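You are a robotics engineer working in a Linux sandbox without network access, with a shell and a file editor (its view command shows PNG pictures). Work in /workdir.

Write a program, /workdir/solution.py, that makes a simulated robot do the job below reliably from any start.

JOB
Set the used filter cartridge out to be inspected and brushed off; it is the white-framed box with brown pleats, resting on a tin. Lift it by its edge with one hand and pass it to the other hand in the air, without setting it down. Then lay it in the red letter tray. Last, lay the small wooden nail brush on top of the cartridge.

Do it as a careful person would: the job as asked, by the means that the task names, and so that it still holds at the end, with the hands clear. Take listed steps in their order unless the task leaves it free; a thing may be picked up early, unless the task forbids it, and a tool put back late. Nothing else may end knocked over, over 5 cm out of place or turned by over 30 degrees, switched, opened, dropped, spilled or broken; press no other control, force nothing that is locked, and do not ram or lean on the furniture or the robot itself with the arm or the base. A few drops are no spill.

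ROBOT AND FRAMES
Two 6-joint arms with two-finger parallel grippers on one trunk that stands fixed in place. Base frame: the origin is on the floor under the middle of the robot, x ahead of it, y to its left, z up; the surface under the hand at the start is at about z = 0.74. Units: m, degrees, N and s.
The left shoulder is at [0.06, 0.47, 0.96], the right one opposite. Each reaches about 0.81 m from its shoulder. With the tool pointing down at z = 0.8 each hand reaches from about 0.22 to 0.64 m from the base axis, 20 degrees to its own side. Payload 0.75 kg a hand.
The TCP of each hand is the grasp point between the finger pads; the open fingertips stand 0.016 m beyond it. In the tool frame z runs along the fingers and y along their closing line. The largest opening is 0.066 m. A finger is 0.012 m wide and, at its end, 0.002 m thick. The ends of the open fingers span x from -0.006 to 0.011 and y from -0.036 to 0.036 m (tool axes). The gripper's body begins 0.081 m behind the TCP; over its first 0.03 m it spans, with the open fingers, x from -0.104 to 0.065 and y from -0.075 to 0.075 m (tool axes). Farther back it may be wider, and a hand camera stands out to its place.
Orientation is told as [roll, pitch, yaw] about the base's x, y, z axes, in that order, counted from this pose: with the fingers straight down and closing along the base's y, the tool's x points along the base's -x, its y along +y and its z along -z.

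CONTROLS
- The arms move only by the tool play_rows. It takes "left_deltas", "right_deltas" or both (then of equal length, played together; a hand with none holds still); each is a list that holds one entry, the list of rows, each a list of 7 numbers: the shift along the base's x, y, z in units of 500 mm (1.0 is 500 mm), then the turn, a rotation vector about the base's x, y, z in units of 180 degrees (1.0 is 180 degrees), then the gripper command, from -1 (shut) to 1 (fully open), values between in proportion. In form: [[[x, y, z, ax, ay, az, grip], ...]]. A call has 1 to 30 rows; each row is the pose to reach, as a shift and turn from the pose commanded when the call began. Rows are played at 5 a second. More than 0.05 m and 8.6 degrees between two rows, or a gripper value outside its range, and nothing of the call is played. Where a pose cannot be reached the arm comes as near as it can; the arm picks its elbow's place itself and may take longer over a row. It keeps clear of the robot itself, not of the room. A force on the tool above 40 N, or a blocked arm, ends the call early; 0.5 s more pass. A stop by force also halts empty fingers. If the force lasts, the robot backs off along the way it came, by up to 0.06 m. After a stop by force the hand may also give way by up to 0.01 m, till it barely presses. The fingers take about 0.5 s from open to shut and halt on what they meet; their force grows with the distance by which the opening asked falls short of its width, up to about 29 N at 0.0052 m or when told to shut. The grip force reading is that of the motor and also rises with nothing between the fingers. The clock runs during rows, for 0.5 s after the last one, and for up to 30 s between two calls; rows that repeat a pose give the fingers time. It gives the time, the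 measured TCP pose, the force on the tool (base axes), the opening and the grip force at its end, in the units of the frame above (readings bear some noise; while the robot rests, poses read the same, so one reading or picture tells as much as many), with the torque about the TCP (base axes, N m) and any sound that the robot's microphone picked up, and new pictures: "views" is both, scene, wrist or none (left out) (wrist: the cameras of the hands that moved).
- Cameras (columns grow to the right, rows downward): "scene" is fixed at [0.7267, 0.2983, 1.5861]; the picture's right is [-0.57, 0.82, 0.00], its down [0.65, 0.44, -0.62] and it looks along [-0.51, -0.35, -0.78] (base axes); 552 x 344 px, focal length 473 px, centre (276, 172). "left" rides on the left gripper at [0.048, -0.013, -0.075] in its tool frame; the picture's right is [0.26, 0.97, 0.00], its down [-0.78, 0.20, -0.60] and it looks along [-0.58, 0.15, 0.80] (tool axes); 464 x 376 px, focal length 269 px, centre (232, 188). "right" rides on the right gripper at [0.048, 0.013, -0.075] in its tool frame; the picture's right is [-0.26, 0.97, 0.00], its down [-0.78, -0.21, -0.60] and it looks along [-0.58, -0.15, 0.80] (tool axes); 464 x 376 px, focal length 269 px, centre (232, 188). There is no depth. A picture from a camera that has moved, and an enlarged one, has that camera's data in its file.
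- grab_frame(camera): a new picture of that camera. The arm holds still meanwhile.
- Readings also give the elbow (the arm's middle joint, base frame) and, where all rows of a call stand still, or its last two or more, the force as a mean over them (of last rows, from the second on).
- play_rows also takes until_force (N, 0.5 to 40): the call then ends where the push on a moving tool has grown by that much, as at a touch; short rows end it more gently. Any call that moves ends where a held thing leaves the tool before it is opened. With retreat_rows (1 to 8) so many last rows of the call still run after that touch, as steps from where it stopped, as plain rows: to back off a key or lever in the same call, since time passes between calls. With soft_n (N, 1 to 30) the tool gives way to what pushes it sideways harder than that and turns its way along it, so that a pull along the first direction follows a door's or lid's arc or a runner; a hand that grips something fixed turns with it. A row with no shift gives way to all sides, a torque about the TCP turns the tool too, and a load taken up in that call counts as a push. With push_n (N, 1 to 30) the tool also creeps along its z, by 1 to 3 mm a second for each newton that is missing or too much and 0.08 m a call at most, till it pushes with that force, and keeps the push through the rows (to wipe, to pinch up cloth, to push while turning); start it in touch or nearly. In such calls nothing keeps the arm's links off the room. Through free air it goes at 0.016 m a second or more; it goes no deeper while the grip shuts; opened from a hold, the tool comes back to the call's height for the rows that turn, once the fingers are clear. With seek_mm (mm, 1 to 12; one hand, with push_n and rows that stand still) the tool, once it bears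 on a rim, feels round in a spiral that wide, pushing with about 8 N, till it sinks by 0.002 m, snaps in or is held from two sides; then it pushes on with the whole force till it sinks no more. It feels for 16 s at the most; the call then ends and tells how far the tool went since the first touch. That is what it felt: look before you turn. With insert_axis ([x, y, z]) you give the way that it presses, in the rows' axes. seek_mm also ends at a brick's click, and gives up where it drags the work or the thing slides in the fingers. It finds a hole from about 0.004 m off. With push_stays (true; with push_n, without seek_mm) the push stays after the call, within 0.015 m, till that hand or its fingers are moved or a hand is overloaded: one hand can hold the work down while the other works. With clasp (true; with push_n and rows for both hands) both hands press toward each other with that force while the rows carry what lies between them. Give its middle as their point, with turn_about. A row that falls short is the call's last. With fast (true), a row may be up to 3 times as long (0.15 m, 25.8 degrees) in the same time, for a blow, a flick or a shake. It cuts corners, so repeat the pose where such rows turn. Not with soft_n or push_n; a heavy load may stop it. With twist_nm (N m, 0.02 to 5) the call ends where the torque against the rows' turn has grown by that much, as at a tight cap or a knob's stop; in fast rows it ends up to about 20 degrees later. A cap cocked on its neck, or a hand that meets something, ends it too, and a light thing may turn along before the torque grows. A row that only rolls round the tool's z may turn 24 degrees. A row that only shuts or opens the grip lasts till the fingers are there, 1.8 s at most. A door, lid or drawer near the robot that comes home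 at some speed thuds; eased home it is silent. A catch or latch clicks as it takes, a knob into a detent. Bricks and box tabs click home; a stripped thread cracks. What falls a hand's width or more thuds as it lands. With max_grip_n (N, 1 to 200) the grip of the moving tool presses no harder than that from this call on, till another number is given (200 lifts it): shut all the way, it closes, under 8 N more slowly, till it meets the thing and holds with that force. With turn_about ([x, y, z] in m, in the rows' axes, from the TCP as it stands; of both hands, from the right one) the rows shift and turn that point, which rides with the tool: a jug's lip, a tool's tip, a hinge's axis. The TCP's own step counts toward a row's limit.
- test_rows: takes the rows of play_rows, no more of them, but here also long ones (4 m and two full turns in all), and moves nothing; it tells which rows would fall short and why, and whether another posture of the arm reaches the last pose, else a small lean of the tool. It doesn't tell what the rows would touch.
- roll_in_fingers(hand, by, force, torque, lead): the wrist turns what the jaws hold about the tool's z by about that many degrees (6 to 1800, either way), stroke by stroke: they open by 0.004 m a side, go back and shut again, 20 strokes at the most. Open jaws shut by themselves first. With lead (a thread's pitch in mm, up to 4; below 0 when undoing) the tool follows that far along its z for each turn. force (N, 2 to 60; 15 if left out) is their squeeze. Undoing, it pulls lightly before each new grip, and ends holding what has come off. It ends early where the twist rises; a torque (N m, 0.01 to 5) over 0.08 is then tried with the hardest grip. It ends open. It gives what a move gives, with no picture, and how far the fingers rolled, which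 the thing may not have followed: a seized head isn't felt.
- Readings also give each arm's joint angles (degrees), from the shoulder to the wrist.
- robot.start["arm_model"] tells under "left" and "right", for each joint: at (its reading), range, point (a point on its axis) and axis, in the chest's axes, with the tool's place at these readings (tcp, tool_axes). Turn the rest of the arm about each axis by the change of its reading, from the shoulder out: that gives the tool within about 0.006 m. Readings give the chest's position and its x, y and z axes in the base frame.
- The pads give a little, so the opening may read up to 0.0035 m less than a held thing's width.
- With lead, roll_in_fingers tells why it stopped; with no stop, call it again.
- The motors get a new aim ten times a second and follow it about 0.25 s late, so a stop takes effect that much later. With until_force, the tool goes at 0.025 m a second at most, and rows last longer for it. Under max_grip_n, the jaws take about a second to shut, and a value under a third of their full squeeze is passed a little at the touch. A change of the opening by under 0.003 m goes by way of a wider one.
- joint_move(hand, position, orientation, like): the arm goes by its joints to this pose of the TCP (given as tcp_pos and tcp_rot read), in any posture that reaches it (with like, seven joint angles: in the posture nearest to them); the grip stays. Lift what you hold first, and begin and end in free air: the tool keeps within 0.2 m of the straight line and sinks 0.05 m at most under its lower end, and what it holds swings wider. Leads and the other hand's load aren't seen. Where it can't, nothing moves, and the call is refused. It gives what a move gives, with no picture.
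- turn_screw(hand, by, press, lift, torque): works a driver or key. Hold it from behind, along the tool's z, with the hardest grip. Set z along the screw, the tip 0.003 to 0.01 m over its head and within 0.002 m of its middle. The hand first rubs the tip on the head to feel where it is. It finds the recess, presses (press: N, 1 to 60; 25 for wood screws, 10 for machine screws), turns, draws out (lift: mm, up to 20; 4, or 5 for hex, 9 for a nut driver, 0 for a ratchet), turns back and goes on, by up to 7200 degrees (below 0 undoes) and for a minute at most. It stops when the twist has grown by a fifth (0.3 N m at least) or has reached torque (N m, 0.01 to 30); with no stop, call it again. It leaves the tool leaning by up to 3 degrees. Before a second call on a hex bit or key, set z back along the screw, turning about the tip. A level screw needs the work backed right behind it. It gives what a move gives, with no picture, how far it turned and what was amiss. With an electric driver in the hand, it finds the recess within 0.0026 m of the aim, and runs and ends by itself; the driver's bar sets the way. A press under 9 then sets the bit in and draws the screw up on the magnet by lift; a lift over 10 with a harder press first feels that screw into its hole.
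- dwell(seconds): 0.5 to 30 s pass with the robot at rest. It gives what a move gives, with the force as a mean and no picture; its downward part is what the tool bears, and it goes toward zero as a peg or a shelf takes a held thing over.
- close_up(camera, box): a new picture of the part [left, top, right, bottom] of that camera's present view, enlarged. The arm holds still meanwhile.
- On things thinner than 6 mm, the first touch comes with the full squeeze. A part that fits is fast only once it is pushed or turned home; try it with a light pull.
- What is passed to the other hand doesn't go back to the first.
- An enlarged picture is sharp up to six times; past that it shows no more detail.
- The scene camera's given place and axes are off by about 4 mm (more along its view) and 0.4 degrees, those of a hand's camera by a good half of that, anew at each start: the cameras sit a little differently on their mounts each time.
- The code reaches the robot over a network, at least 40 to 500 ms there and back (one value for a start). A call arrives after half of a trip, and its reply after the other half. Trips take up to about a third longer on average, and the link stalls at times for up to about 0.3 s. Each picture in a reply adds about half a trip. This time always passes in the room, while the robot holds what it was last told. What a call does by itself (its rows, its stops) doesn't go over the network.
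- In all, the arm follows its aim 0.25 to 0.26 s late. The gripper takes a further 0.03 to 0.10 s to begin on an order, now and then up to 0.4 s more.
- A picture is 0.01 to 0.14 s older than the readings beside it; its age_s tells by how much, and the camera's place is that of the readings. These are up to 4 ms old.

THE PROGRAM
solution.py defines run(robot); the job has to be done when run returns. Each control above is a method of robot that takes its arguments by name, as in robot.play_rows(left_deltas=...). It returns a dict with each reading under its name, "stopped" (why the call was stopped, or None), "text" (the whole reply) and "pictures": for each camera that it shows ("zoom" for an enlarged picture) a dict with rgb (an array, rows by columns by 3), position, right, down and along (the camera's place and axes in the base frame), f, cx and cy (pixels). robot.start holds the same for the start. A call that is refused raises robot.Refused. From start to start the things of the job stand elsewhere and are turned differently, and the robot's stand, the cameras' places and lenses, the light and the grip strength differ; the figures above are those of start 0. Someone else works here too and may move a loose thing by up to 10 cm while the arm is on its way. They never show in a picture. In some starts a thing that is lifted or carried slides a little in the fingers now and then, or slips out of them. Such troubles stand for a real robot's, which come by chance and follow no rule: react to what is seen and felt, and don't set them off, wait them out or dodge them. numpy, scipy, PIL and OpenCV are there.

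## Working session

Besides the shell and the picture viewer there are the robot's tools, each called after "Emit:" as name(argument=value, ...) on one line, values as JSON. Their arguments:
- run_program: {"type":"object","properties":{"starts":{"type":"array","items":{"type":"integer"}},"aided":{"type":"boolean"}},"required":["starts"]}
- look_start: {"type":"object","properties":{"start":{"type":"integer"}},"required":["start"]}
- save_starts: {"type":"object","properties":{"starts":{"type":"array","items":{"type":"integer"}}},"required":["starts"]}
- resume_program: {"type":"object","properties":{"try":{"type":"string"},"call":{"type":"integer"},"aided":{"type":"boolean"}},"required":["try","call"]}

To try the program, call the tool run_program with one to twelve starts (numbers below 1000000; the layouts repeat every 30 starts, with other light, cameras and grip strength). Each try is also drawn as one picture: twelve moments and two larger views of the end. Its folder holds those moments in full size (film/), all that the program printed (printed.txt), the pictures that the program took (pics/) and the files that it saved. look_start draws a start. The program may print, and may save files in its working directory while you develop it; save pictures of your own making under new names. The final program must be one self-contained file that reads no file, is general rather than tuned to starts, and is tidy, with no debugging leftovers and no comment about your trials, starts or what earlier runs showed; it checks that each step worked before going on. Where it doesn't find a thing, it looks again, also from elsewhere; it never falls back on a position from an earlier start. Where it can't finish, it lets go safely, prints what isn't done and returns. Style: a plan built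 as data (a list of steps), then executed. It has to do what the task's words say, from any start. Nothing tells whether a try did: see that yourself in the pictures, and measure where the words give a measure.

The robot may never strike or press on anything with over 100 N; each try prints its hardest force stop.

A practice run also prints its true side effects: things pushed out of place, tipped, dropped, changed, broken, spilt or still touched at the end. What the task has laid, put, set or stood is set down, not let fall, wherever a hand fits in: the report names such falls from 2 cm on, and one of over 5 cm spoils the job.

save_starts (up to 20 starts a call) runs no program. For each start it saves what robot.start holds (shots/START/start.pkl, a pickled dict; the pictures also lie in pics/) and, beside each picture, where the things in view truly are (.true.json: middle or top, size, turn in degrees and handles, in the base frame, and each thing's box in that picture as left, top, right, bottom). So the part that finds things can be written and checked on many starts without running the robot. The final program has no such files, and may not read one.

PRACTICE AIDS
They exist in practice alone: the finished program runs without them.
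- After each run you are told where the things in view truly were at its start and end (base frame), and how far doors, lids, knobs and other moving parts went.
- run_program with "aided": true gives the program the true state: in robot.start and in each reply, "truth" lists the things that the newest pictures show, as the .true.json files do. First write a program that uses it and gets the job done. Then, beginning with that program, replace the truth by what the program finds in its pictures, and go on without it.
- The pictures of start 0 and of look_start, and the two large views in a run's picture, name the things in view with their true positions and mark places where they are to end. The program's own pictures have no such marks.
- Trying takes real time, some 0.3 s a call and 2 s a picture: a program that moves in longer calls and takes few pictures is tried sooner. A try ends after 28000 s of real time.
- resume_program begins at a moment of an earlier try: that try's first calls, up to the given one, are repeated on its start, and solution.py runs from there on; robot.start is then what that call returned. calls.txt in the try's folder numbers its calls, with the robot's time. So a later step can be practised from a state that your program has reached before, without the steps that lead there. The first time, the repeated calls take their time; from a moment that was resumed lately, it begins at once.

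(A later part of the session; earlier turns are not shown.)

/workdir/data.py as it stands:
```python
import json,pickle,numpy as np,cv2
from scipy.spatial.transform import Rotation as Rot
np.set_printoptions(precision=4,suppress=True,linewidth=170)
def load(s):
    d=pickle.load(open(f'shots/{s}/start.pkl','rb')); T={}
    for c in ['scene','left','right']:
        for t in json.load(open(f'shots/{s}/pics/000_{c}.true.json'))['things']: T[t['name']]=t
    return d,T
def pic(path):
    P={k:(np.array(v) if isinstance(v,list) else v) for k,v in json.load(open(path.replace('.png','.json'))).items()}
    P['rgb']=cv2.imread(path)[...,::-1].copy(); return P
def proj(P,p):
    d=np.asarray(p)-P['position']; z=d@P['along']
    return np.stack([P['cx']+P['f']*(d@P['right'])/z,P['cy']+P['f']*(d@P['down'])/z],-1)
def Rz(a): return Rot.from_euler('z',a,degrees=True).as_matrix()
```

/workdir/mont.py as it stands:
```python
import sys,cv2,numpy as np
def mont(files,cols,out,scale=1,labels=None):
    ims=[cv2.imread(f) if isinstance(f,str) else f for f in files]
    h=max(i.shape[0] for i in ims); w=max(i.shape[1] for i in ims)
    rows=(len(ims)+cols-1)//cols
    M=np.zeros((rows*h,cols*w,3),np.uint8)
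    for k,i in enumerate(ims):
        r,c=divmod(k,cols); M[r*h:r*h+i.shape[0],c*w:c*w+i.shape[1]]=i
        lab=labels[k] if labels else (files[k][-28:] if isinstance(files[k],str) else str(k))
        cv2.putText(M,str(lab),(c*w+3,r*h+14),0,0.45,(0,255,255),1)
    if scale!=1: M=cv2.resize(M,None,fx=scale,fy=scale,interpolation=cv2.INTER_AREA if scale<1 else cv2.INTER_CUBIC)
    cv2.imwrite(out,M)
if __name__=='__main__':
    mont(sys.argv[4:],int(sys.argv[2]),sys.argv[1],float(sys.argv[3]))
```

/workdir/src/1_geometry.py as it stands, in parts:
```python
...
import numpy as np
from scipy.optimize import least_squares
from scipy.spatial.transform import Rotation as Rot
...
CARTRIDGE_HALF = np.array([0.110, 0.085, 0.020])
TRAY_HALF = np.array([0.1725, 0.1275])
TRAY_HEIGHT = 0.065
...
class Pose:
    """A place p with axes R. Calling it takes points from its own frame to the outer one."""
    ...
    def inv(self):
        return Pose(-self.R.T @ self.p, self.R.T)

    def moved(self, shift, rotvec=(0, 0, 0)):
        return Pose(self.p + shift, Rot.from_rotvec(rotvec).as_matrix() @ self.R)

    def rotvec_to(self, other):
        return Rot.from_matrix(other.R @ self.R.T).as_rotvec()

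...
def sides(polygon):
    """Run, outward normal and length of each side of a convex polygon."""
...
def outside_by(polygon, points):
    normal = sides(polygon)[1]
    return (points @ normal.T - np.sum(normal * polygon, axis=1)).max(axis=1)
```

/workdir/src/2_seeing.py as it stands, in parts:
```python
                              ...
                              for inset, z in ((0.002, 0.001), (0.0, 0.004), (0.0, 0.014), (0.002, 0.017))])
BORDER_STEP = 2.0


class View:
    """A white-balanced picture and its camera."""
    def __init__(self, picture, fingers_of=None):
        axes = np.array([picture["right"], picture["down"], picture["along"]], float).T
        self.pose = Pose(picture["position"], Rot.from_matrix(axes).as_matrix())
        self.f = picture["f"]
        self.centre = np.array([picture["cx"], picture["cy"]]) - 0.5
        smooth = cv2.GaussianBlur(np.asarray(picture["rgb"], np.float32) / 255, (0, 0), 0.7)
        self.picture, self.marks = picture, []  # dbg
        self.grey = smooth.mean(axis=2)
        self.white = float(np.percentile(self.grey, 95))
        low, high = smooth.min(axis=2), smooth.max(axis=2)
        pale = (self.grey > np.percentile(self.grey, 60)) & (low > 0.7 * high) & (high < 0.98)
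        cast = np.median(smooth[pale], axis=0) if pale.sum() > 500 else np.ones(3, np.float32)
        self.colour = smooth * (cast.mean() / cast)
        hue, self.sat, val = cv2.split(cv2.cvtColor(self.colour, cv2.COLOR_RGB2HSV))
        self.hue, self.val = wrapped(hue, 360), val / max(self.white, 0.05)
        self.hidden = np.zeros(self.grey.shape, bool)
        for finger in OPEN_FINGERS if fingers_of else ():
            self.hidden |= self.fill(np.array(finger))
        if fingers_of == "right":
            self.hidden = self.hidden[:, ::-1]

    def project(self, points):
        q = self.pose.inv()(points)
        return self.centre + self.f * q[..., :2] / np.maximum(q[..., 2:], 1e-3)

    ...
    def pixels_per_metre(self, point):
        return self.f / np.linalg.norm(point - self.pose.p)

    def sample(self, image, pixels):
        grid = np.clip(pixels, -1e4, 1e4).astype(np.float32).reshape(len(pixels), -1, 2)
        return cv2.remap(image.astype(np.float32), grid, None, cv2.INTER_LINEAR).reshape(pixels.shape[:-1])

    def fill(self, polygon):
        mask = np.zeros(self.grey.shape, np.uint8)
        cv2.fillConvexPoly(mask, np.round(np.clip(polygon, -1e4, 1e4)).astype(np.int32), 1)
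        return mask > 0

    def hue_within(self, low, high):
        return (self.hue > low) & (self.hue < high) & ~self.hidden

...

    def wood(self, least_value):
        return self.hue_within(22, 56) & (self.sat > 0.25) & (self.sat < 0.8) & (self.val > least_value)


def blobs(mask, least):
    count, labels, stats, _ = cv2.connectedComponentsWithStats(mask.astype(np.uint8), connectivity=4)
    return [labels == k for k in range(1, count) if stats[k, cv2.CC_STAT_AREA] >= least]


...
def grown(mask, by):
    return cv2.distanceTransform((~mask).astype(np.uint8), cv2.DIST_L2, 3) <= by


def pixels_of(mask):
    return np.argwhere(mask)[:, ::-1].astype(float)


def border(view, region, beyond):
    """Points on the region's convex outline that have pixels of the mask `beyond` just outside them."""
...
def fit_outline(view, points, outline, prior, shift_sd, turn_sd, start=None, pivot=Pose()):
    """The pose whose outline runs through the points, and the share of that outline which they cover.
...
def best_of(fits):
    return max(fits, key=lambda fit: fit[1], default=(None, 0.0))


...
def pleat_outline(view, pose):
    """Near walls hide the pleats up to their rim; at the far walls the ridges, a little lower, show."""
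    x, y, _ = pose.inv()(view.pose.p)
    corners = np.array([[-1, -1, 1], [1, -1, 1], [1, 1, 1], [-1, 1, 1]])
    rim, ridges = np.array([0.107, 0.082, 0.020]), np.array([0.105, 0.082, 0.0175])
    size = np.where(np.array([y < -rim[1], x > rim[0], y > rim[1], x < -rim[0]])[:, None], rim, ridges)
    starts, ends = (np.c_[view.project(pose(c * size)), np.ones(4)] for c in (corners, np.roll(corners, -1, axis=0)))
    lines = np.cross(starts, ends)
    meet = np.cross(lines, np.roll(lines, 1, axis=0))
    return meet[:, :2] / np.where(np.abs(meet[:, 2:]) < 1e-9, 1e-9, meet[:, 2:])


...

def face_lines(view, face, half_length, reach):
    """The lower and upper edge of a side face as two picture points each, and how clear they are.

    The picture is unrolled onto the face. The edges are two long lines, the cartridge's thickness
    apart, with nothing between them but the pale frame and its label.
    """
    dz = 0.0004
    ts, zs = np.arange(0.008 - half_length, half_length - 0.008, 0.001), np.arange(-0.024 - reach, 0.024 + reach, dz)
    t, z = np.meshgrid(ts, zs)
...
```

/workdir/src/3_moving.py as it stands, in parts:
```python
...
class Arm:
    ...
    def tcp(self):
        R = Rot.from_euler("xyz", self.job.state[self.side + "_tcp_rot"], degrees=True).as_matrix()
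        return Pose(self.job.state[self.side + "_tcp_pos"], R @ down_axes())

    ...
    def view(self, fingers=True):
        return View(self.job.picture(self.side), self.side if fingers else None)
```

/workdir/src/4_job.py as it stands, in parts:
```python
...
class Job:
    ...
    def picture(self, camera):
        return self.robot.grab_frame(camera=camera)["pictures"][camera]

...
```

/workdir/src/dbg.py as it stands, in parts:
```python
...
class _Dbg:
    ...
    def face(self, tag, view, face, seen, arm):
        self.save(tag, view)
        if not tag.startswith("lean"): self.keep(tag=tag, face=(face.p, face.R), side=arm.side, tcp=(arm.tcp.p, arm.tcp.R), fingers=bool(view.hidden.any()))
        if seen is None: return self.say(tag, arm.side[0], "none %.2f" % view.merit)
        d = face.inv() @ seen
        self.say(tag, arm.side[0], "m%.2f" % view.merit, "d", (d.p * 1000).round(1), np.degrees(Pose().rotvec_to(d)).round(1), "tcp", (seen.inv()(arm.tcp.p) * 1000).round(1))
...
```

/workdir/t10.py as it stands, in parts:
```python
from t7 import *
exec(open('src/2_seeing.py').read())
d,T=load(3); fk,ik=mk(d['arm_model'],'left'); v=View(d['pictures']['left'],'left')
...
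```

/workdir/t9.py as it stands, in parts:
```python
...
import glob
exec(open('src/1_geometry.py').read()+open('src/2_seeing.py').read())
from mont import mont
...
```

View /workdir/v/m3.jpg

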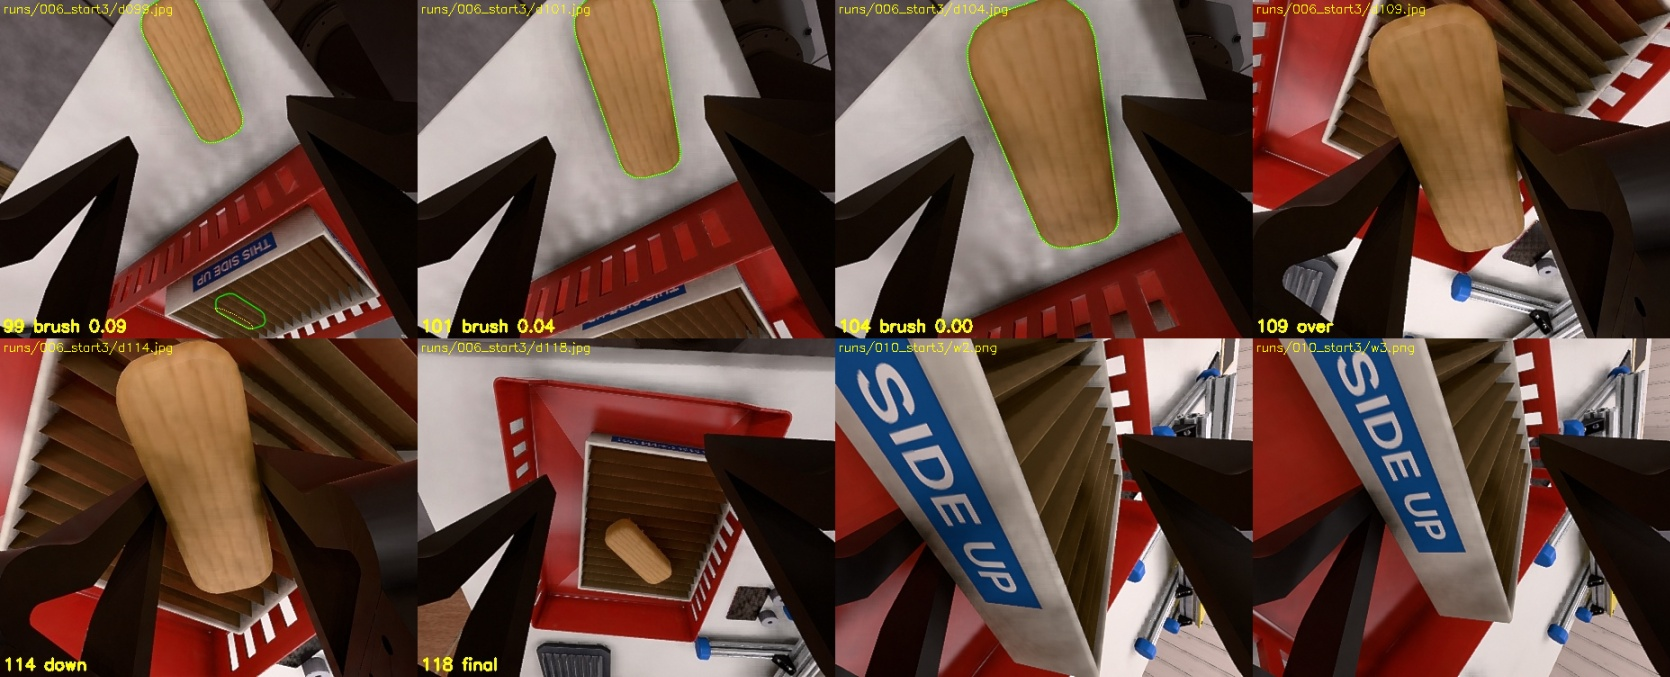

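```bash
cd /workdir && cp -r src src_v1 && python3 - <<'E'
s=open('src/2_seeing.py').read()
s=s[:s.index('def face_lines')]
s=s.replace('''BORDER_STEP = 2.0
''','''CORNERS = np.array([[-1, -1], [1, -1], [1, 1], [-1, 1]])
LABEL_POINTS = np.c_[np.zeros(4), CORNERS * LABEL_HALF]
BORDER_STEP = 2.0
''')
s=s.replace('''    corners = np.array([[-1, -1, 1], [1, -1, 1], [1, 1, 1], [-1, 1, 1]])
''','''    corners = np.c_[CORNERS, np.ones(4)]
''')
s=s.replace('''    def wood(self, least_value):''','''    def blue(self):
        return self.hue_within(-175, -120) & (self.sat > 0.45) & (self.val > 0.08)

    def wood(self, least_value):''')
s+='''def label_outline(view, face):
    return view.project(face(LABEL_POINTS))


def fit_label(view, face, sd):
    """A side face from the blue label in its middle, or None."""
    expected = view.fill(label_outline(view, face)) & ~view.hidden
    blue, scale = view.blue(), view.pixels_per_metre(face.p)
    near = grown(expected, 3 * sd * scale)
    lettered = cv2.morphologyEx(blue.astype(np.uint8), cv2.MORPH_CLOSE, np.ones((5, 5), np.uint8)) > 0
    labels = [blob for blob in blobs(lettered, max(800, 0.25 * expected.sum())) if near[blob].mean() > 0.5]
    if not labels or not expected.any():
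        return None
    label = max(labels, key=np.sum)
    points = border(view, label, ~blue & (view.grey > 1.2 * np.median(view.grey[label & blue])))
    shift = view.pose.R[:, :2] @ (pixels_of(label).mean(axis=0) - pixels_of(expected).mean(axis=0)) / scale
    pose, share = best_of([fit_outline(view, points, label_outline, face, (sd, 2 * sd, sd), (6, 0.1, 6), start)
                           for start in (face, face.moved(shift))])
    if pose is None:
        return None
    matched = share * sides(label_outline(view, pose))[2].sum()
    return pose if matched > max(150, 0.6 * BORDER_STEP * len(points)) else None


def face_lines(view, face, half_length, sd):
    """The lower and upper edge of a side face as two picture points each, and how clear they are.

    The picture is unrolled onto the face. The edges are two long, sharp lines, the cartridge's
    thickness apart, with nothing between them but the pale frame.
    """
    dz, reach = 0.0004, CARTRIDGE_HALF[2] + 0.004 + 3 * sd
    ts, zs = np.arange(0.008 - half_length, half_length - 0.008, 0.001), np.arange(-reach, reach, dz)
    t, z = np.meshgrid(ts, zs)
    pixels = view.project(face(np.stack([0 * t, t, z], -1)))
    usable = view.sample(~view.hidden, pixels) > 0.99
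    usable = cv2.erode(usable.astype(np.uint8), np.ones((5, 5), np.uint8), borderValue=0)
    if usable.any(axis=0).sum() < 30:
        return None, 0.0
    shades = cv2.blur(np.stack([view.sample(np.log(view.colour[..., c] + 0.03), pixels) for c in range(3)], -1), (5, 1))
    shades += 1.5 * (shades - shades.mean(axis=2, keepdims=True))
    step = np.roll(shades, 2, axis=0) - np.roll(shades, -2, axis=0)
    step = np.linalg.norm(step - median_filter(step, (17, 1, 1)), axis=2)
    crest = step / (cv2.dilate(step, np.ones((7, 1), np.uint8)) + 1e-6)
    evidence = np.clip((step - 0.04) / 0.16, 0, 1) * crest ** 2 * usable

    span = ts[usable.any(axis=0)][[0, -1]]
    slopes = np.arange(-0.2, 0.2, 0.005)
    columns = np.indices(t.shape, np.float32)[1]
    rows = [((z + slope * (t - span.mean()) - zs[0]) / dz).astype(np.float32) for slope in slopes]

    def summed(image):
        return np.array([cv2.remap(image.astype(np.float32), columns, r, cv2.INTER_LINEAR).sum(axis=1) for r in rows])

    count = summed(usable)
    score = summed(evidence) / (count + 15)
    pale = (summed(view.sample((view.sat < 0.35) & (view.val > 0.1), pixels) * usable) + 1) / (count + 1)
    peaks = np.argwhere((score == cv2.dilate(score, np.ones((5, 7), np.uint8))) & (score > 0.2))
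    lines = sorted(map(tuple, peaks), key=lambda line: -score[line])[:25]
    pairs = []
    for low in lines:
        for high in lines:
            thickness, taper = zs[high[1]] - zs[low[1]], slopes[high[0]] - slopes[low[0]]
            surprise = np.array([(zs[high[1]] + zs[low[1]]) / 2 / (1.5 * sd), taper / 0.06,
                                 (thickness - 2 * CARTRIDGE_HALF[2]) / (0.002 + 0.3 * sd)])
            if np.abs(surprise).max() < 2.5:
                between = np.arange(low[1] + 6, high[1] - 6)
                fan = np.round(np.interp(between, (low[1], high[1]), (low[0], high[0]))).astype(int)
                plain = (1 - score[fan, between].max()) * pale[fan, between].mean()
                pairs.append(((low, high), np.sqrt(score[low] * score[high]) * plain * np.exp(-surprise @ surprise / 4)))
    pair, merit = best_of(pairs)
    if pair is None:
        return None, 0.0
    return [view.project(face(np.c_[[0, 0], span, zs[k] + slopes[i] * (span - span.mean())])) for i, k in pair], merit


def fit_face(view, face, half_length, sd):
    """A side face that is within about `sd` of the prior, from its label or its two long edges, or None."""
    view.merit = 1.0  # dbg
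    labelled = fit_label(view, face, sd)
    if labelled:
        return labelled
    lines, merit = face_lines(view, face, half_length, sd)
    view.merit, view.lines = merit, lines  # dbg
    if merit < 0.15:
        return None
    sds = np.array([sd, 2 * sd, 0.15, 5 * sd])

    def pose_of(x):
        out, up, roll, yaw = x * sds
        return face @ Pose().moved([out, 0, up], [roll, 0, yaw])

    def residual(x):
        pose, off = pose_of(x), []
        rim = 0.003 if pose.inv()(view.pose.p)[2] > CARTRIDGE_HALF[2] else 0.0
        for points, inset, z in zip(lines, (0.0, rim), (-CARTRIDGE_HALF[2], CARTRIDGE_HALF[2])):
            a, b = view.project(pose([[inset, -0.04, z], [inset, 0.04, z]]))
            off += list((points - a) @ [a[1] - b[1], b[0] - a[0]] / np.linalg.norm(b - a))
        return np.r_[off, x]

    return pose_of(least_squares(residual, np.zeros(4)).x)
'''
open('src/2_seeing.py','w').write(s)
g=open('src/1_geometry.py').read()
g=g.replace("from scipy.optimize","from scipy.ndimage import median_filter\nfrom scipy.optimize")
g=g.replace("TRAY_HALF =","LABEL_HALF = np.array([0.0615, 0.01075])\nTRAY_HALF =")
open('src/1_geometry.py','w').write(g)
E
cat > t13.py <<'E'
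from data import *
import glob,time,sys
from mont import mont
exec(open('src/1_geometry.py').read()+open('src/2_seeing.py').read())
ims=[];labs=[]
def draw(view):
    im = np.ascontiguousarray(view.picture["rgb"][..., ::-1]).copy()
    for points, polygon in view.marks:
        cv2.polylines(im, [np.round(np.clip(polygon, -2000, 2000) * 16).astype(np.int32)], True, (0, 255, 0), 1, cv2.LINE_AA, 4)
    for l in getattr(view, "lines", None) or []: cv2.line(im, *[tuple(np.round(np.clip(p, -2000, 2000) * 16).astype(int).tolist()) for p in l], (255, 0, 255), 1, cv2.LINE_AA, 4)
    return im
for run in sys.argv[1:]:
  for f in sorted(glob.glob(run+'/k*.pkl')):
    k=pickle.load(open(f,'rb')); tcp=Pose(*k['tcp'])
    ps=glob.glob(run+'/pics/*_%s.json'%k['side'])
    cam=tcp([.048,.013 if k['side']=='right' else -.013,-.075])
    p=min(ps,key=lambda p:np.linalg.norm(json.load(open(p))['position']-cam))
    v=View(pic(p.replace('.json','.png')),k['side'] if k['fingers'] else None); face=Pose(*k['face'])
    hl=.085 if 'start0' in run and k['side']=='right' else .11
    t0=time.time(); seen=fit_face(v,face,hl,.018 if k['tag']=='line up' else .006)
    d=face.inv()@seen if seen else None
    print(f[5:],k['tag'],k['side'][0],'m%.2f'%v.merit,*(((d.p*1000).round(1),np.degrees(Pose().rotvec_to(d)).round(1),(seen.inv()(tcp.p)*1000).round(1)) if seen else ()),'%.2fs'%(time.time()-t0))
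    ims.append(draw(v)); labs.append(f[9:]+' %.2f'%v.merit)
mont(ims,6,'v/m4.jpg',.65,labs)
E
python3 t13.py runs/006_start3 runs/006_start1; python3 t13.py runs/006_start0
```

```text
006_start3/k005.pkl line up l m0.65 [-3.3 -0.   2.8] [2.  0.  1.9] [-79.3   3.6  33.4] 1.29s
006_start3/k008.pkl slide -0.025 l m0.75 [-0.8  0.  -1.8] [-0.4  0.  -1.1] [-39.7  -0.2   0.6] 0.10s
006_start3/k011.pkl slide 0.010 l m0.70 [-1.3  0.  -0.4] [-0.2  0.  -1. ] [-4.5 -0.1  0.4] 0.10s
006_start3/k013.pkl slide 0.038 l m0.56 [-0.3 -0.  -0.4] [-1.   0.  -0.7] [21.1 -0.2 -0.1] 0.10s
006_start3/k024.pkl line up r m1.00 [-10.3   0.7 -24.4] [ 2.  -0.  -0.4] [-69.7   0.9  59.9] 0.05s
006_start3/k026.pkl line up r m1.00 [ 1.8  0.6 -1.7] [ 1.5 -0.   3.3] [-81.4   6.4  37.9] 0.04s
006_start3/k028.pkl line up r m1.00 [-0.3 -0.  -0.2] [0.9 0.  2.2] [-82.7   6.   32.3] 0.04s
006_start3/k030.pkl line up r m1.00 [-1.1 -0.2  0.2] [1.  0.  2.6] [-80.6   3.6  35.2] 0.04s
006_start3/k032.pkl line up r m1.00 [-2.7 -0.4  1. ] [0.6 0.  1.6] [-78.    4.5  34.3] 0.03s
006_start3/k034.pkl slide -0.025 r m1.00 [4.3 0.4 2.7] [ 0.2 -0.   1.5] [-45.2   0.4  -3.2] 0.04s
006_start3/k036.pkl slide 0.010 r m1.00 [-1.5 -0.1  4.3] [-0.  0.  1.] [-5.5 -0.3 -5.1] 0.04s
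006_start3/k041.pkl slide 0.010 r m1.00 [-2.8 -0.3  0.2] [-0.2  0.   1.7] [-3.6  0.9 -1.9] 0.04s
006_start3/k046.pkl slide 0.038 r m1.00 [-0.7  0.1  4.6] [-0.2 -0.  -0.6] [23.  -0.2 -5.9] 0.04s
006_start3/k051.pkl slide 0.038 r m1.00 [-2.5  0.1  1. ] [-0.2  0.  -0.6] [24.3  0.7 -4.1] 0.04s
006_start3/k053.pkl slide 0.038 r m1.00 [-2.8  0.4  6.5] [-0.7  0.  -0.6] [25.3 -0.1 -5.3] 0.06s
006_start3/k061.pkl in hand r m1.00 [-3.1  0.3  4.6] [-0.4  0.  -1. ] [25.1  0.1 -4.6] 0.04s
006_start3/k068.pkl in hand r m1.00 [-3.2  0.3  4. ] [-0.3  0.  -1. ] [25.6  0.2 -4. ] 0.04s
006_start3/k071.pkl in hand r m1.00 [-2.3  0.3  4.1] [-0.4  0.  -0.9] [25.2  0.2 -4.1] 0.04s
006_start3/k074.pkl in hand r m1.00 [-2.1  0.2  3.8] [-0.3  0.  -0.9] [25.3  0.2 -3.8] 0.04s
006_start1/k005.pkl line up l m0.72 [-5.6  0.   2.6] [1.5 0.  3.9] [-76.7   5.4  34.5] 0.71s
006_start1/k008.pkl slide -0.025 l m0.72 [-2.7  0.  -2.8] [-0.9  0.  -2.3] [-38.   -0.2   2.4] 0.10s
006_start1/k013.pkl slide 0.010 l m0.70 [3.  0.  0.4] [ 0.1 -0.  -0.5] [-8.8 -0.4 -3. ] 0.10s
006_start1/k017.pkl slide 0.010 l m0.75 [ 0.8 -0.   0.1] [ 0. -0.  0.] [-6.5 -0.8 -1.8] 0.10s
006_start1/k019.pkl slide 0.038 l m0.60 [-0.3 -0.   0. ] [-1.   0.  -0.7] [21.9  0.3  1. ] 0.10s
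006_start1/k030.pkl line up r m1.00 [ -1.3   3.8 -17.1] [ 3.2 -0.   1.1] [-79.6   0.1  52.7] 0.04s
006_start1/k032.pkl line up r m1.00 [1.4 0.1 0.1] [ 0.1 -0.   1.2] [-81.6   5.   32. ] 0.04s
006_start1/k035.pkl line up r m1.00 [ 1.9  0.4 -1.4] [ 0.8 -0.   2.4] [-82.4   2.1  33.7] 0.04s
006_start1/k037.pkl line up r m1.00 [ 1.3  0.3 -1.5] [ 0.9 -0.   2.3] [-82.5   4.   37.3] 0.04s
006_start1/k039.pkl line up r m1.00 [ 2.3  0.4 -1.3] [ 0.9 -0.   2.3] [-82.8   3.8  37.3] 0.04s
006_start1/k042.pkl slide -0.025 r m1.00 [-0.7 -0.   1.1] [-0.2  0.   0.8] [-40.    1.2  -0.8] 0.04s
006_start1/k044.pkl slide -0.025 r m1.00 [-10.5   3.4  -1.8] [ 1.8  0.  -4.4] [-29.1  -5.9   1.7] 0.04s
006_start1/k046.pkl slide -0.025 r m1.00 [-43.1  41.8  -3.1] [-0.1  0.  -4. ] [  3.9 -42.2   2. ] 0.04s
006_start1/k052.pkl line up r m1.00 [15.2 12.9 23.2] [ 2.5 -0.   3.5] [-99.   -5.5  10.4] 0.04s
006_start1/k055.pkl line up r m1.00 [ 2.7 12.2 -4.8] [ 0.2 -0.   2.1] [-83.4  -8.6  39.5] 0.04s
006_start1/k058.pkl line up r m1.00 [-14.2   7.    3.7] [0.7 0.  1.8] [-66.7  -4.4  31.4] 0.03s
006_start1/k060.pkl slide -0.025 r m1.00 [-12.4  -0.6   2. ] [0.3 0.  1.4] [-28.9   1.5  -0.9] 0.03s
006_start1/k064.pkl slide -0.025 r m1.00 [-1.5 -0.7 -0.3] [0.4 0.  1.9] [-39.7   1.8  -1. ] 0.03s
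006_start1/k069.pkl slide 0.010 r m1.00 [-0.9 -1.2 -0.8] [-0.4 -0.   2.4] [-4.5 -0.   2.4] 0.03s
006_start1/k072.pkl slide 0.038 r m1.00 [-2.8 -1.9 -0.9] [-0.2 -0.  -0.3] [24.9  1.2 -0.4] 0.04s
006_start0/k005.pkl line up l m0.59 [-11.2  -0.   13.1] [-1.2 -0.   2.8] [-72.4   2.8  23.8] 0.21s
006_start0/k008.pkl line up l m0.46 [-1.5  0.   0.9] [ 0.5 -0.   3. ] [-79.6   4.2  34.4] 0.19s
006_start0/k011.pkl line up l m0.48 [-14.1   0.    2. ] [-0.5 -0.  -2.7] [-66.1  -4.1  32.3] 0.19s
006_start0/k014.pkl slide -0.025 l m0.62 [-8.3 -0.  -1.4] [-0.   0.  -0.1] [-32.5   0.1   0.4] 0.10s
006_start0/k016.pkl slide -0.025 l m0.71 [-1.5  0.   0.8] [-0.2 -0.  -0.6] [-37.7  -0.6  -1.6] 0.10s
006_start0/k020.pkl slide 0.010 l m0.69 [-1.3  0.  -1.1] [-0.5 -0.  -1. ] [-4.4  0.7  0.1] 0.10s
006_start0/k023.pkl slide 0.038 l m0.58 [-0.3  0.  -1.6] [-1.  -0.  -0.7] [22.3 -0.3  0.3] 0.10s
006_start0/k034.pkl line up r m0.55 [ 10.6   0.  -20.9] [-6.5 -0.   0.1] [-91.3  -6.   46.9] 0.15s
006_start0/k036.pkl line up r m0.81 [ 3.5 -0.   0.9] [-0.  0. -0.] [-83.3  -1.4  35.6] 0.15s
006_start0/k041.pkl slide -0.025 r m0.83 [0.  0.  1.2] [0. 0. 0.] [-40.3   0.2  -2.6] 0.08s
006_start0/k046.pkl slide -0.025 r m0.55 [-11.9   0.    3.6] [0.  0.  0.1] [-28.1   0.5  -7. ] 0.08s
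006_start0/k051.pkl slide -0.025 r m0.71 [-1.1  0.  -1.2] [ 0. -0.  0.] [-40.6   0.2   4.2] 0.08s
006_start0/k054.pkl slide -0.025 r m0.57 [-11.1   0.    4. ] [ 0.  -0.   0.1] [-30.7   0.7  -3.7] 0.09s
006_start0/k057.pkl slide 0.010 r m0.78 [0.8 0.  0.5] [-0. -0. -0.] [-6.  -1.  -0.1] 0.10s
006_start0/k061.pkl slide 0.010 r m0.51 [-7.8 -0.   3.4] [ 0. -0.  0.] [ 2.  -0.5 -2.1] 0.08s
006_start0/k064.pkl slide 0.038 r m0.28 [-4.7 -0.   2.4] [2.6 0.  5.8] [27.1 -3.  -2.2] 0.08s
006_start0/k072.pkl in hand r m0.20 [-3.4 -0.  -1.9] [ 5.1 -0.  -4.2] [25.3  2.   1.8] 0.08s
006_start0/k079.pkl in hand r m0.24 [-5.1  0.  -1.4] [2.3 0.  5.8] [27.  -2.7  1.5] 0.08s
006_start0/k085.pkl in hand r m0.35 [-1.   0.  -0.7] [5.9 0.  0.3] [34.8 -0.1  0.7] 0.08s
```

View /workdir/v/m4.jpg

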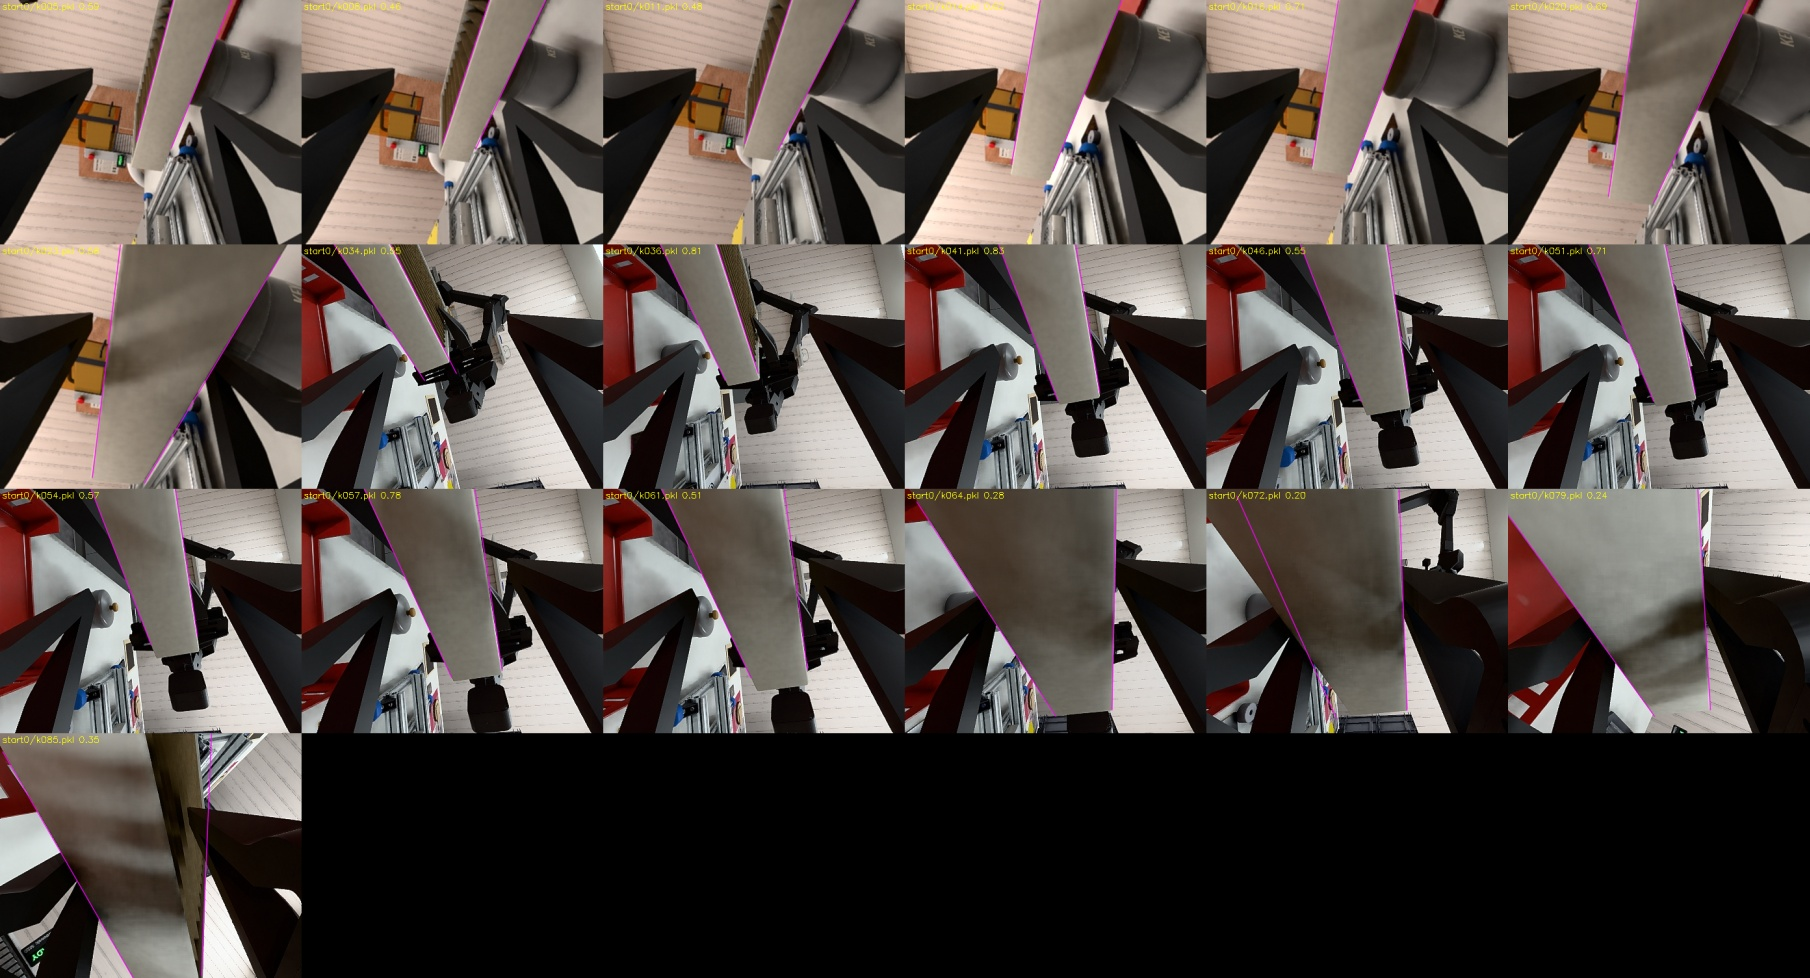

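```bash
cd /workdir && python3 t13.py runs/006_start3 runs/006_start1 >/dev/null
```

```text
(no output)
```

View /workdir/v/m4.jpg

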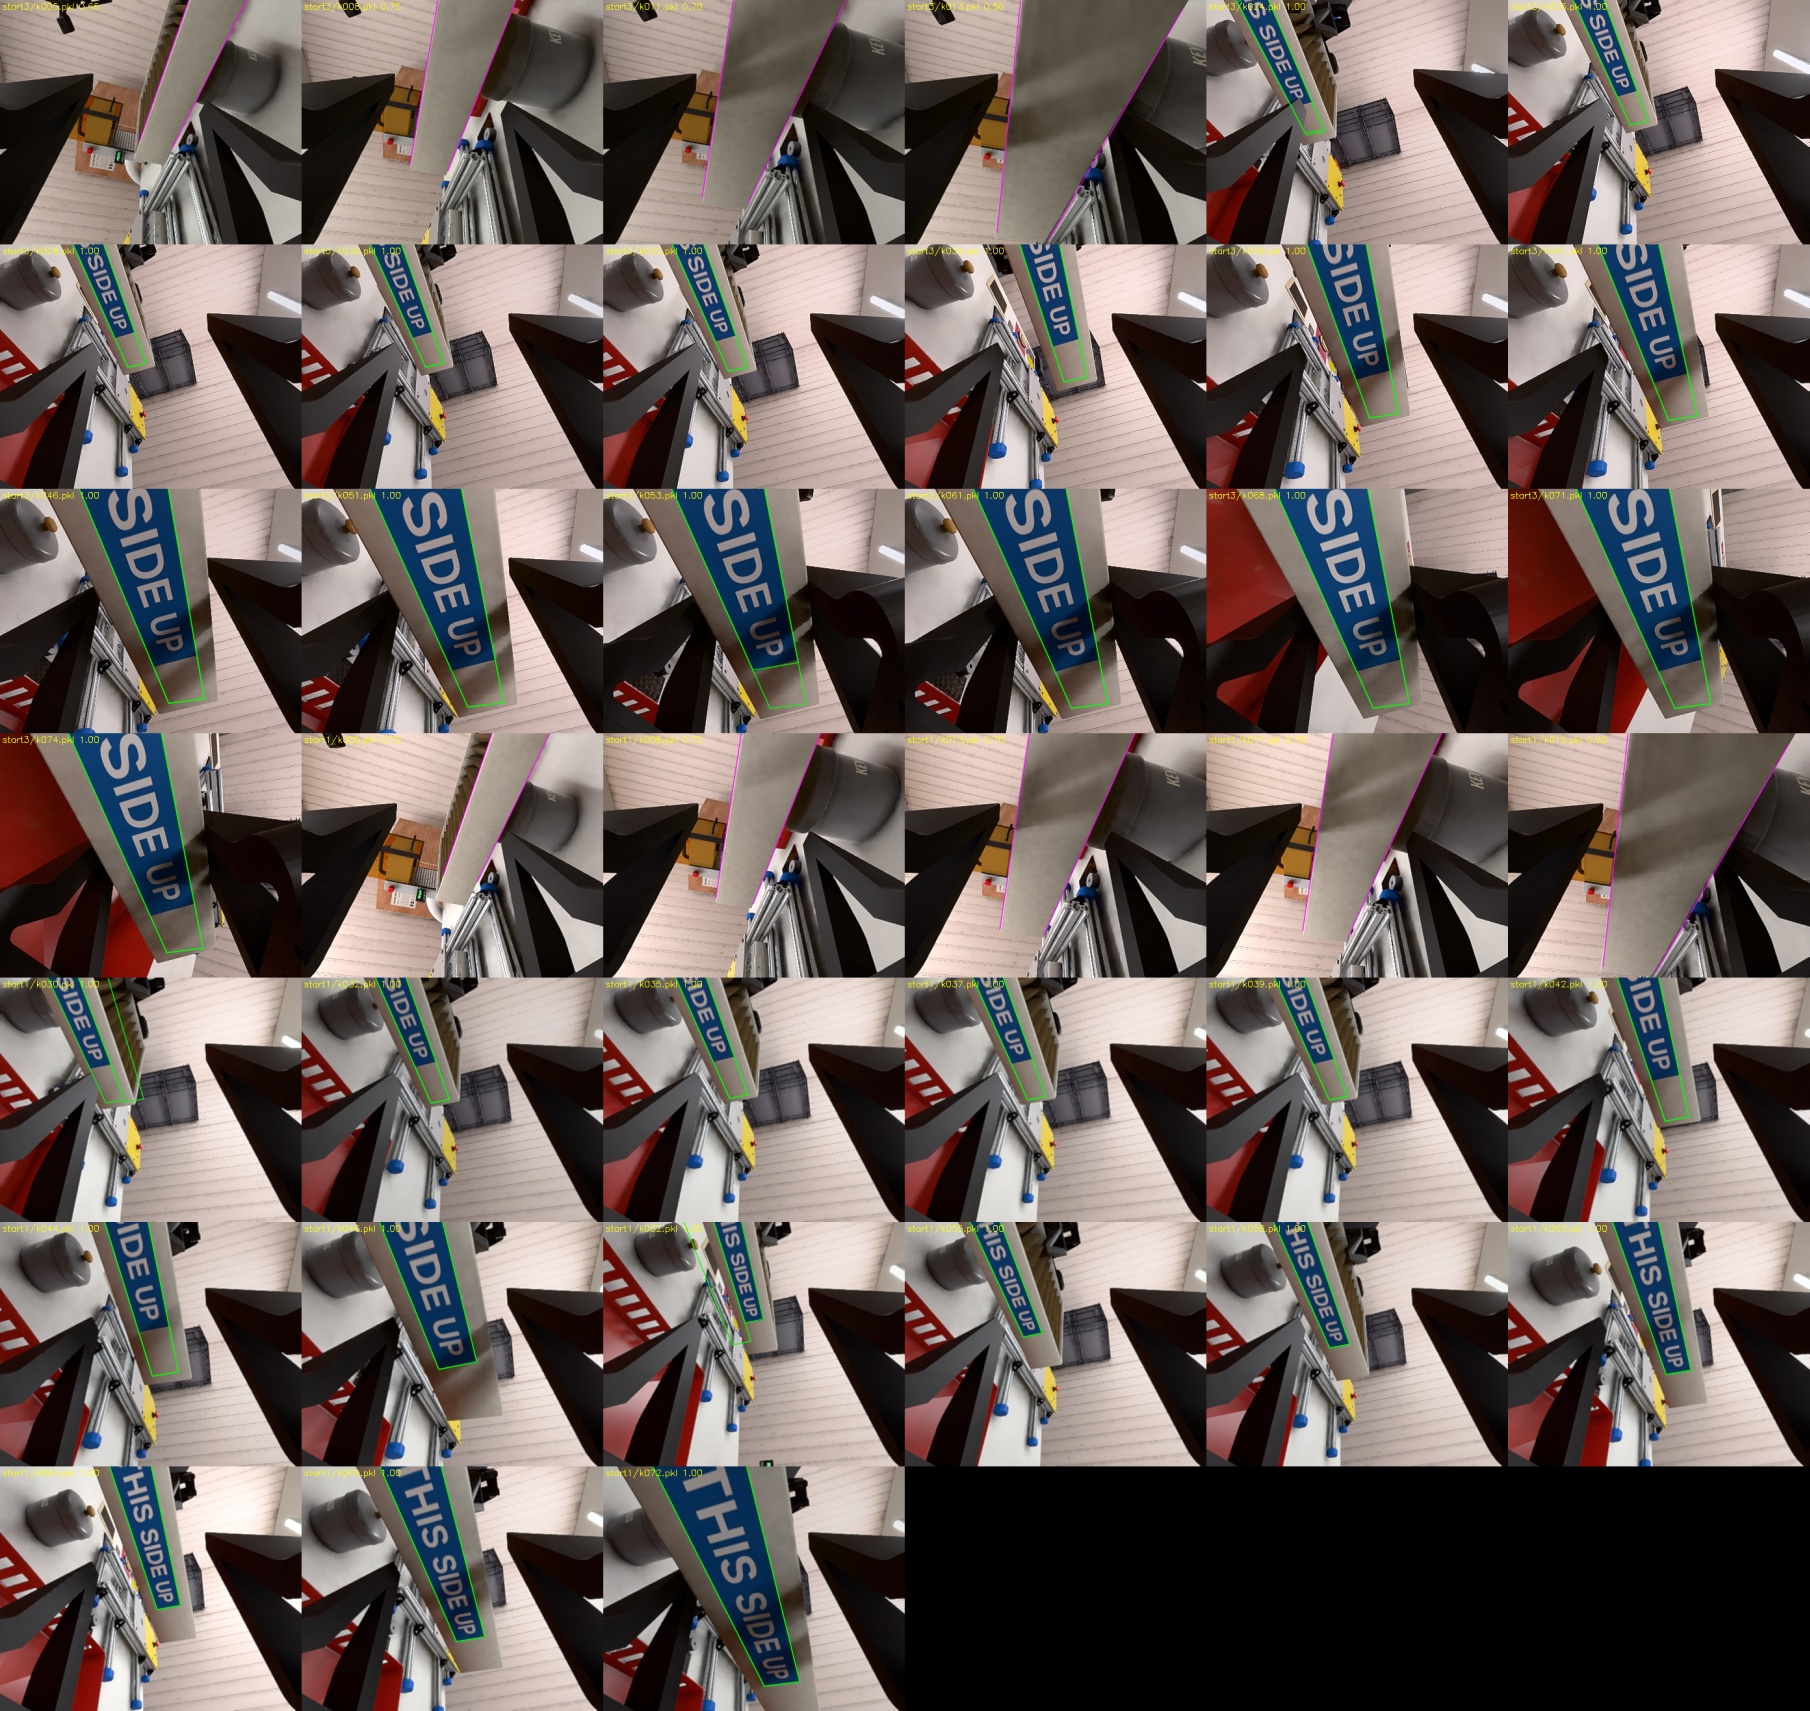

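```bash
cd /workdir && python3 - <<'E'
s=open('src/2_seeing.py').read()
a=s.index("    pose, share = best_of([fit_outline(view, points, label_outline"); b=s.index("def face_lines")
s=s[:a]+'''    if len(points) < 60:
        return None
    fits = []
    for aside in (-0.04, 0.0, 0.04):
        start = face.moved(shift) @ Pose([0, aside, 0])
        pose, _ = fit_outline(view, points, label_outline, face, (sd, 0.03, sd), (6, 0.1, 6), start)
        fits.append((pose, np.mean(np.abs(outside_by(label_outline(view, pose), points)) < 2)))
    pose, matched = best_of(fits)
    return pose if matched > 0.7 else None


'''+s[b:]
s=s.replace('''    shift = view.pose.R[:, :2] @ (pixels_of(label).mean(axis=0) - pixels_of(expected).mean(axis=0)) / scale
    if len(points) < 60:
        return None
''','''    if len(points) < 60:
        return None
    shift = view.pose.R[:, :2] @ (pixels_of(label).mean(axis=0) - pixels_of(expected).mean(axis=0)) / scale
''')
open('src/2_seeing.py','w').write(s)
E
python3 t13.py runs/006_start3 runs/006_start1 | grep " r "
```

```text
006_start3/k024.pkl line up r m1.00 [-10.   38.3 -23.1] [ 2.   0.  -0.4] [-69.7 -36.7  59.9] 0.08s
006_start3/k026.pkl line up r m1.00 [-0.4 40.3 -0.8] [1.2 0.  2.5] [-81.1 -34.7  37.8] 0.09s
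006_start3/k028.pkl line up r m1.00 [-1.7 40.8  0.4] [0.6 0.  1.3] [-82.3 -36.3  32.2] 0.09s
006_start3/k030.pkl line up r m1.00 [-2.7 39.9  0.8] [0.7 0.  1.6] [-80.2 -38.2  35. ] 0.08s
006_start3/k032.pkl line up r m1.00 [-3.8 40.3  1.3] [0.4 0.  0.9] [-77.7 -37.3  34.2] 0.09s
006_start3/k034.pkl slide -0.025 r m1.00 [ 3.2 41.1  2.8] [0.2 0.  1.4] [-45.1 -40.4  -3.2] 0.08s
006_start3/k036.pkl slide 0.010 r m1.00 [-2.1 41.2  4.2] [-0.1  0.   0.7] [ -5.4 -41.7  -5.2] 0.08s
006_start3/k041.pkl slide 0.010 r m1.00 [-4.  41.5  0.1] [-0.2  0.   1.5] [ -3.5 -40.9  -1.9] 0.09s
006_start3/k046.pkl slide 0.038 r m1.00 [-0.3 38.9  4.4] [-0.2  0.  -0.8] [ 23.1 -38.9  -5.9] 0.10s
006_start3/k051.pkl slide 0.038 r m1.00 [-2.1 39.2  0.9] [-0.2  0.  -0.7] [ 24.3 -38.3  -4.2] 0.10s
006_start3/k053.pkl slide 0.038 r m1.00 [-2.4 39.4  6. ] [-0.7  0.  -0.8] [ 25.4 -39.   -5.3] 0.12s
006_start3/k061.pkl in hand r m1.00 [-2.4 39.1  4.3] [-0.4  0.  -1.1] [ 25.2 -38.6  -4.6] 0.12s
006_start3/k068.pkl in hand r m1.00 [-2.6 39.3  3.8] [-0.3  0.  -1.1] [ 25.7 -38.8  -4. ] 0.10s
006_start3/k071.pkl in hand r m1.00 [-1.7 39.5  3.9] [-0.4  0.  -1. ] [ 25.3 -39.   -4.1] 0.11s
006_start3/k074.pkl in hand r m1.00 [-1.4 39.5  3.6] [-0.3  0.  -1. ] [ 25.4 -39.   -3.8] 0.12s
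006_start1/k030.pkl line up r m1.00 [ -2.3  47.9 -14.6] [ 3.3 -0.   1.1] [-79.6 -44.   52.7] 0.08s
006_start1/k032.pkl line up r m1.00 [ 0.5 47.8  0.1] [-0.   0.   0.9] [-81.4 -43.2  31.9] 0.07s
006_start1/k035.pkl line up r m1.00 [-0.1 48.  -0.7] [0.7 0.  2.1] [-82.2 -46.1  33.6] 0.08s
006_start1/k037.pkl line up r m1.00 [-0.4 48.  -0.8] [0.7 0.  1.7] [-82.1 -44.8  37.2] 0.10s
006_start1/k039.pkl line up r m1.00 [ 0.5 48.  -0.6] [0.7 0.  1.7] [-82.4 -44.8  37.2] 0.10s
006_start1/k042.pkl slide -0.025 r m1.00 [-1.2 44.7  0.9] [-0.2 -0.   0.3] [-39.8 -43.9  -0.8] 0.09s
006_start1/k044.pkl slide -0.025 r m1.00 [-7.  45.9 -0.5] [ 1.7  0.  -5.3] [-28.6 -49.    1.6] 0.09s
006_start1/k046.pkl slide -0.025 r m1.00 [-43.   42.   -3.1] [-0.1  0.  -4.2] [  4.  -42.3   2. ] 0.08s
006_start1/k052.pkl line up r m1.00 [15.2 12.9 23.2] [ 2.5 -0.   3.5] [-99.   -5.4  10.4] 0.08s
006_start1/k055.pkl line up r m1.00 [ 2.7 12.2 -4.8] [ 0.2 -0.   2.1] [-83.5  -8.6  39.5] 0.09s
006_start1/k058.pkl line up r m1.00 [-14.2   7.    3.7] [0.7 0.  1.8] [-66.7  -4.4  31.4] 0.08s
006_start1/k060.pkl slide -0.025 r m1.00 [-12.4  -0.6   2. ] [0.3 0.  1.4] [-28.9   1.5  -0.9] 0.09s
006_start1/k064.pkl slide -0.025 r m1.00 [-1.5 -0.7 -0.3] [0.4 0.  1.9] [-39.7   1.8  -1. ] 0.09s
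006_start1/k069.pkl slide 0.010 r m1.00 [-0.9 -1.2 -0.8] [-0.4 -0.   2.4] [-4.5  0.   2.4] 0.09s
006_start1/k072.pkl slide 0.038 r m1.00 [-2.8 -1.9 -0.9] [-0.2  0.  -0.3] [24.8  1.2 -0.4] 0.10s
```

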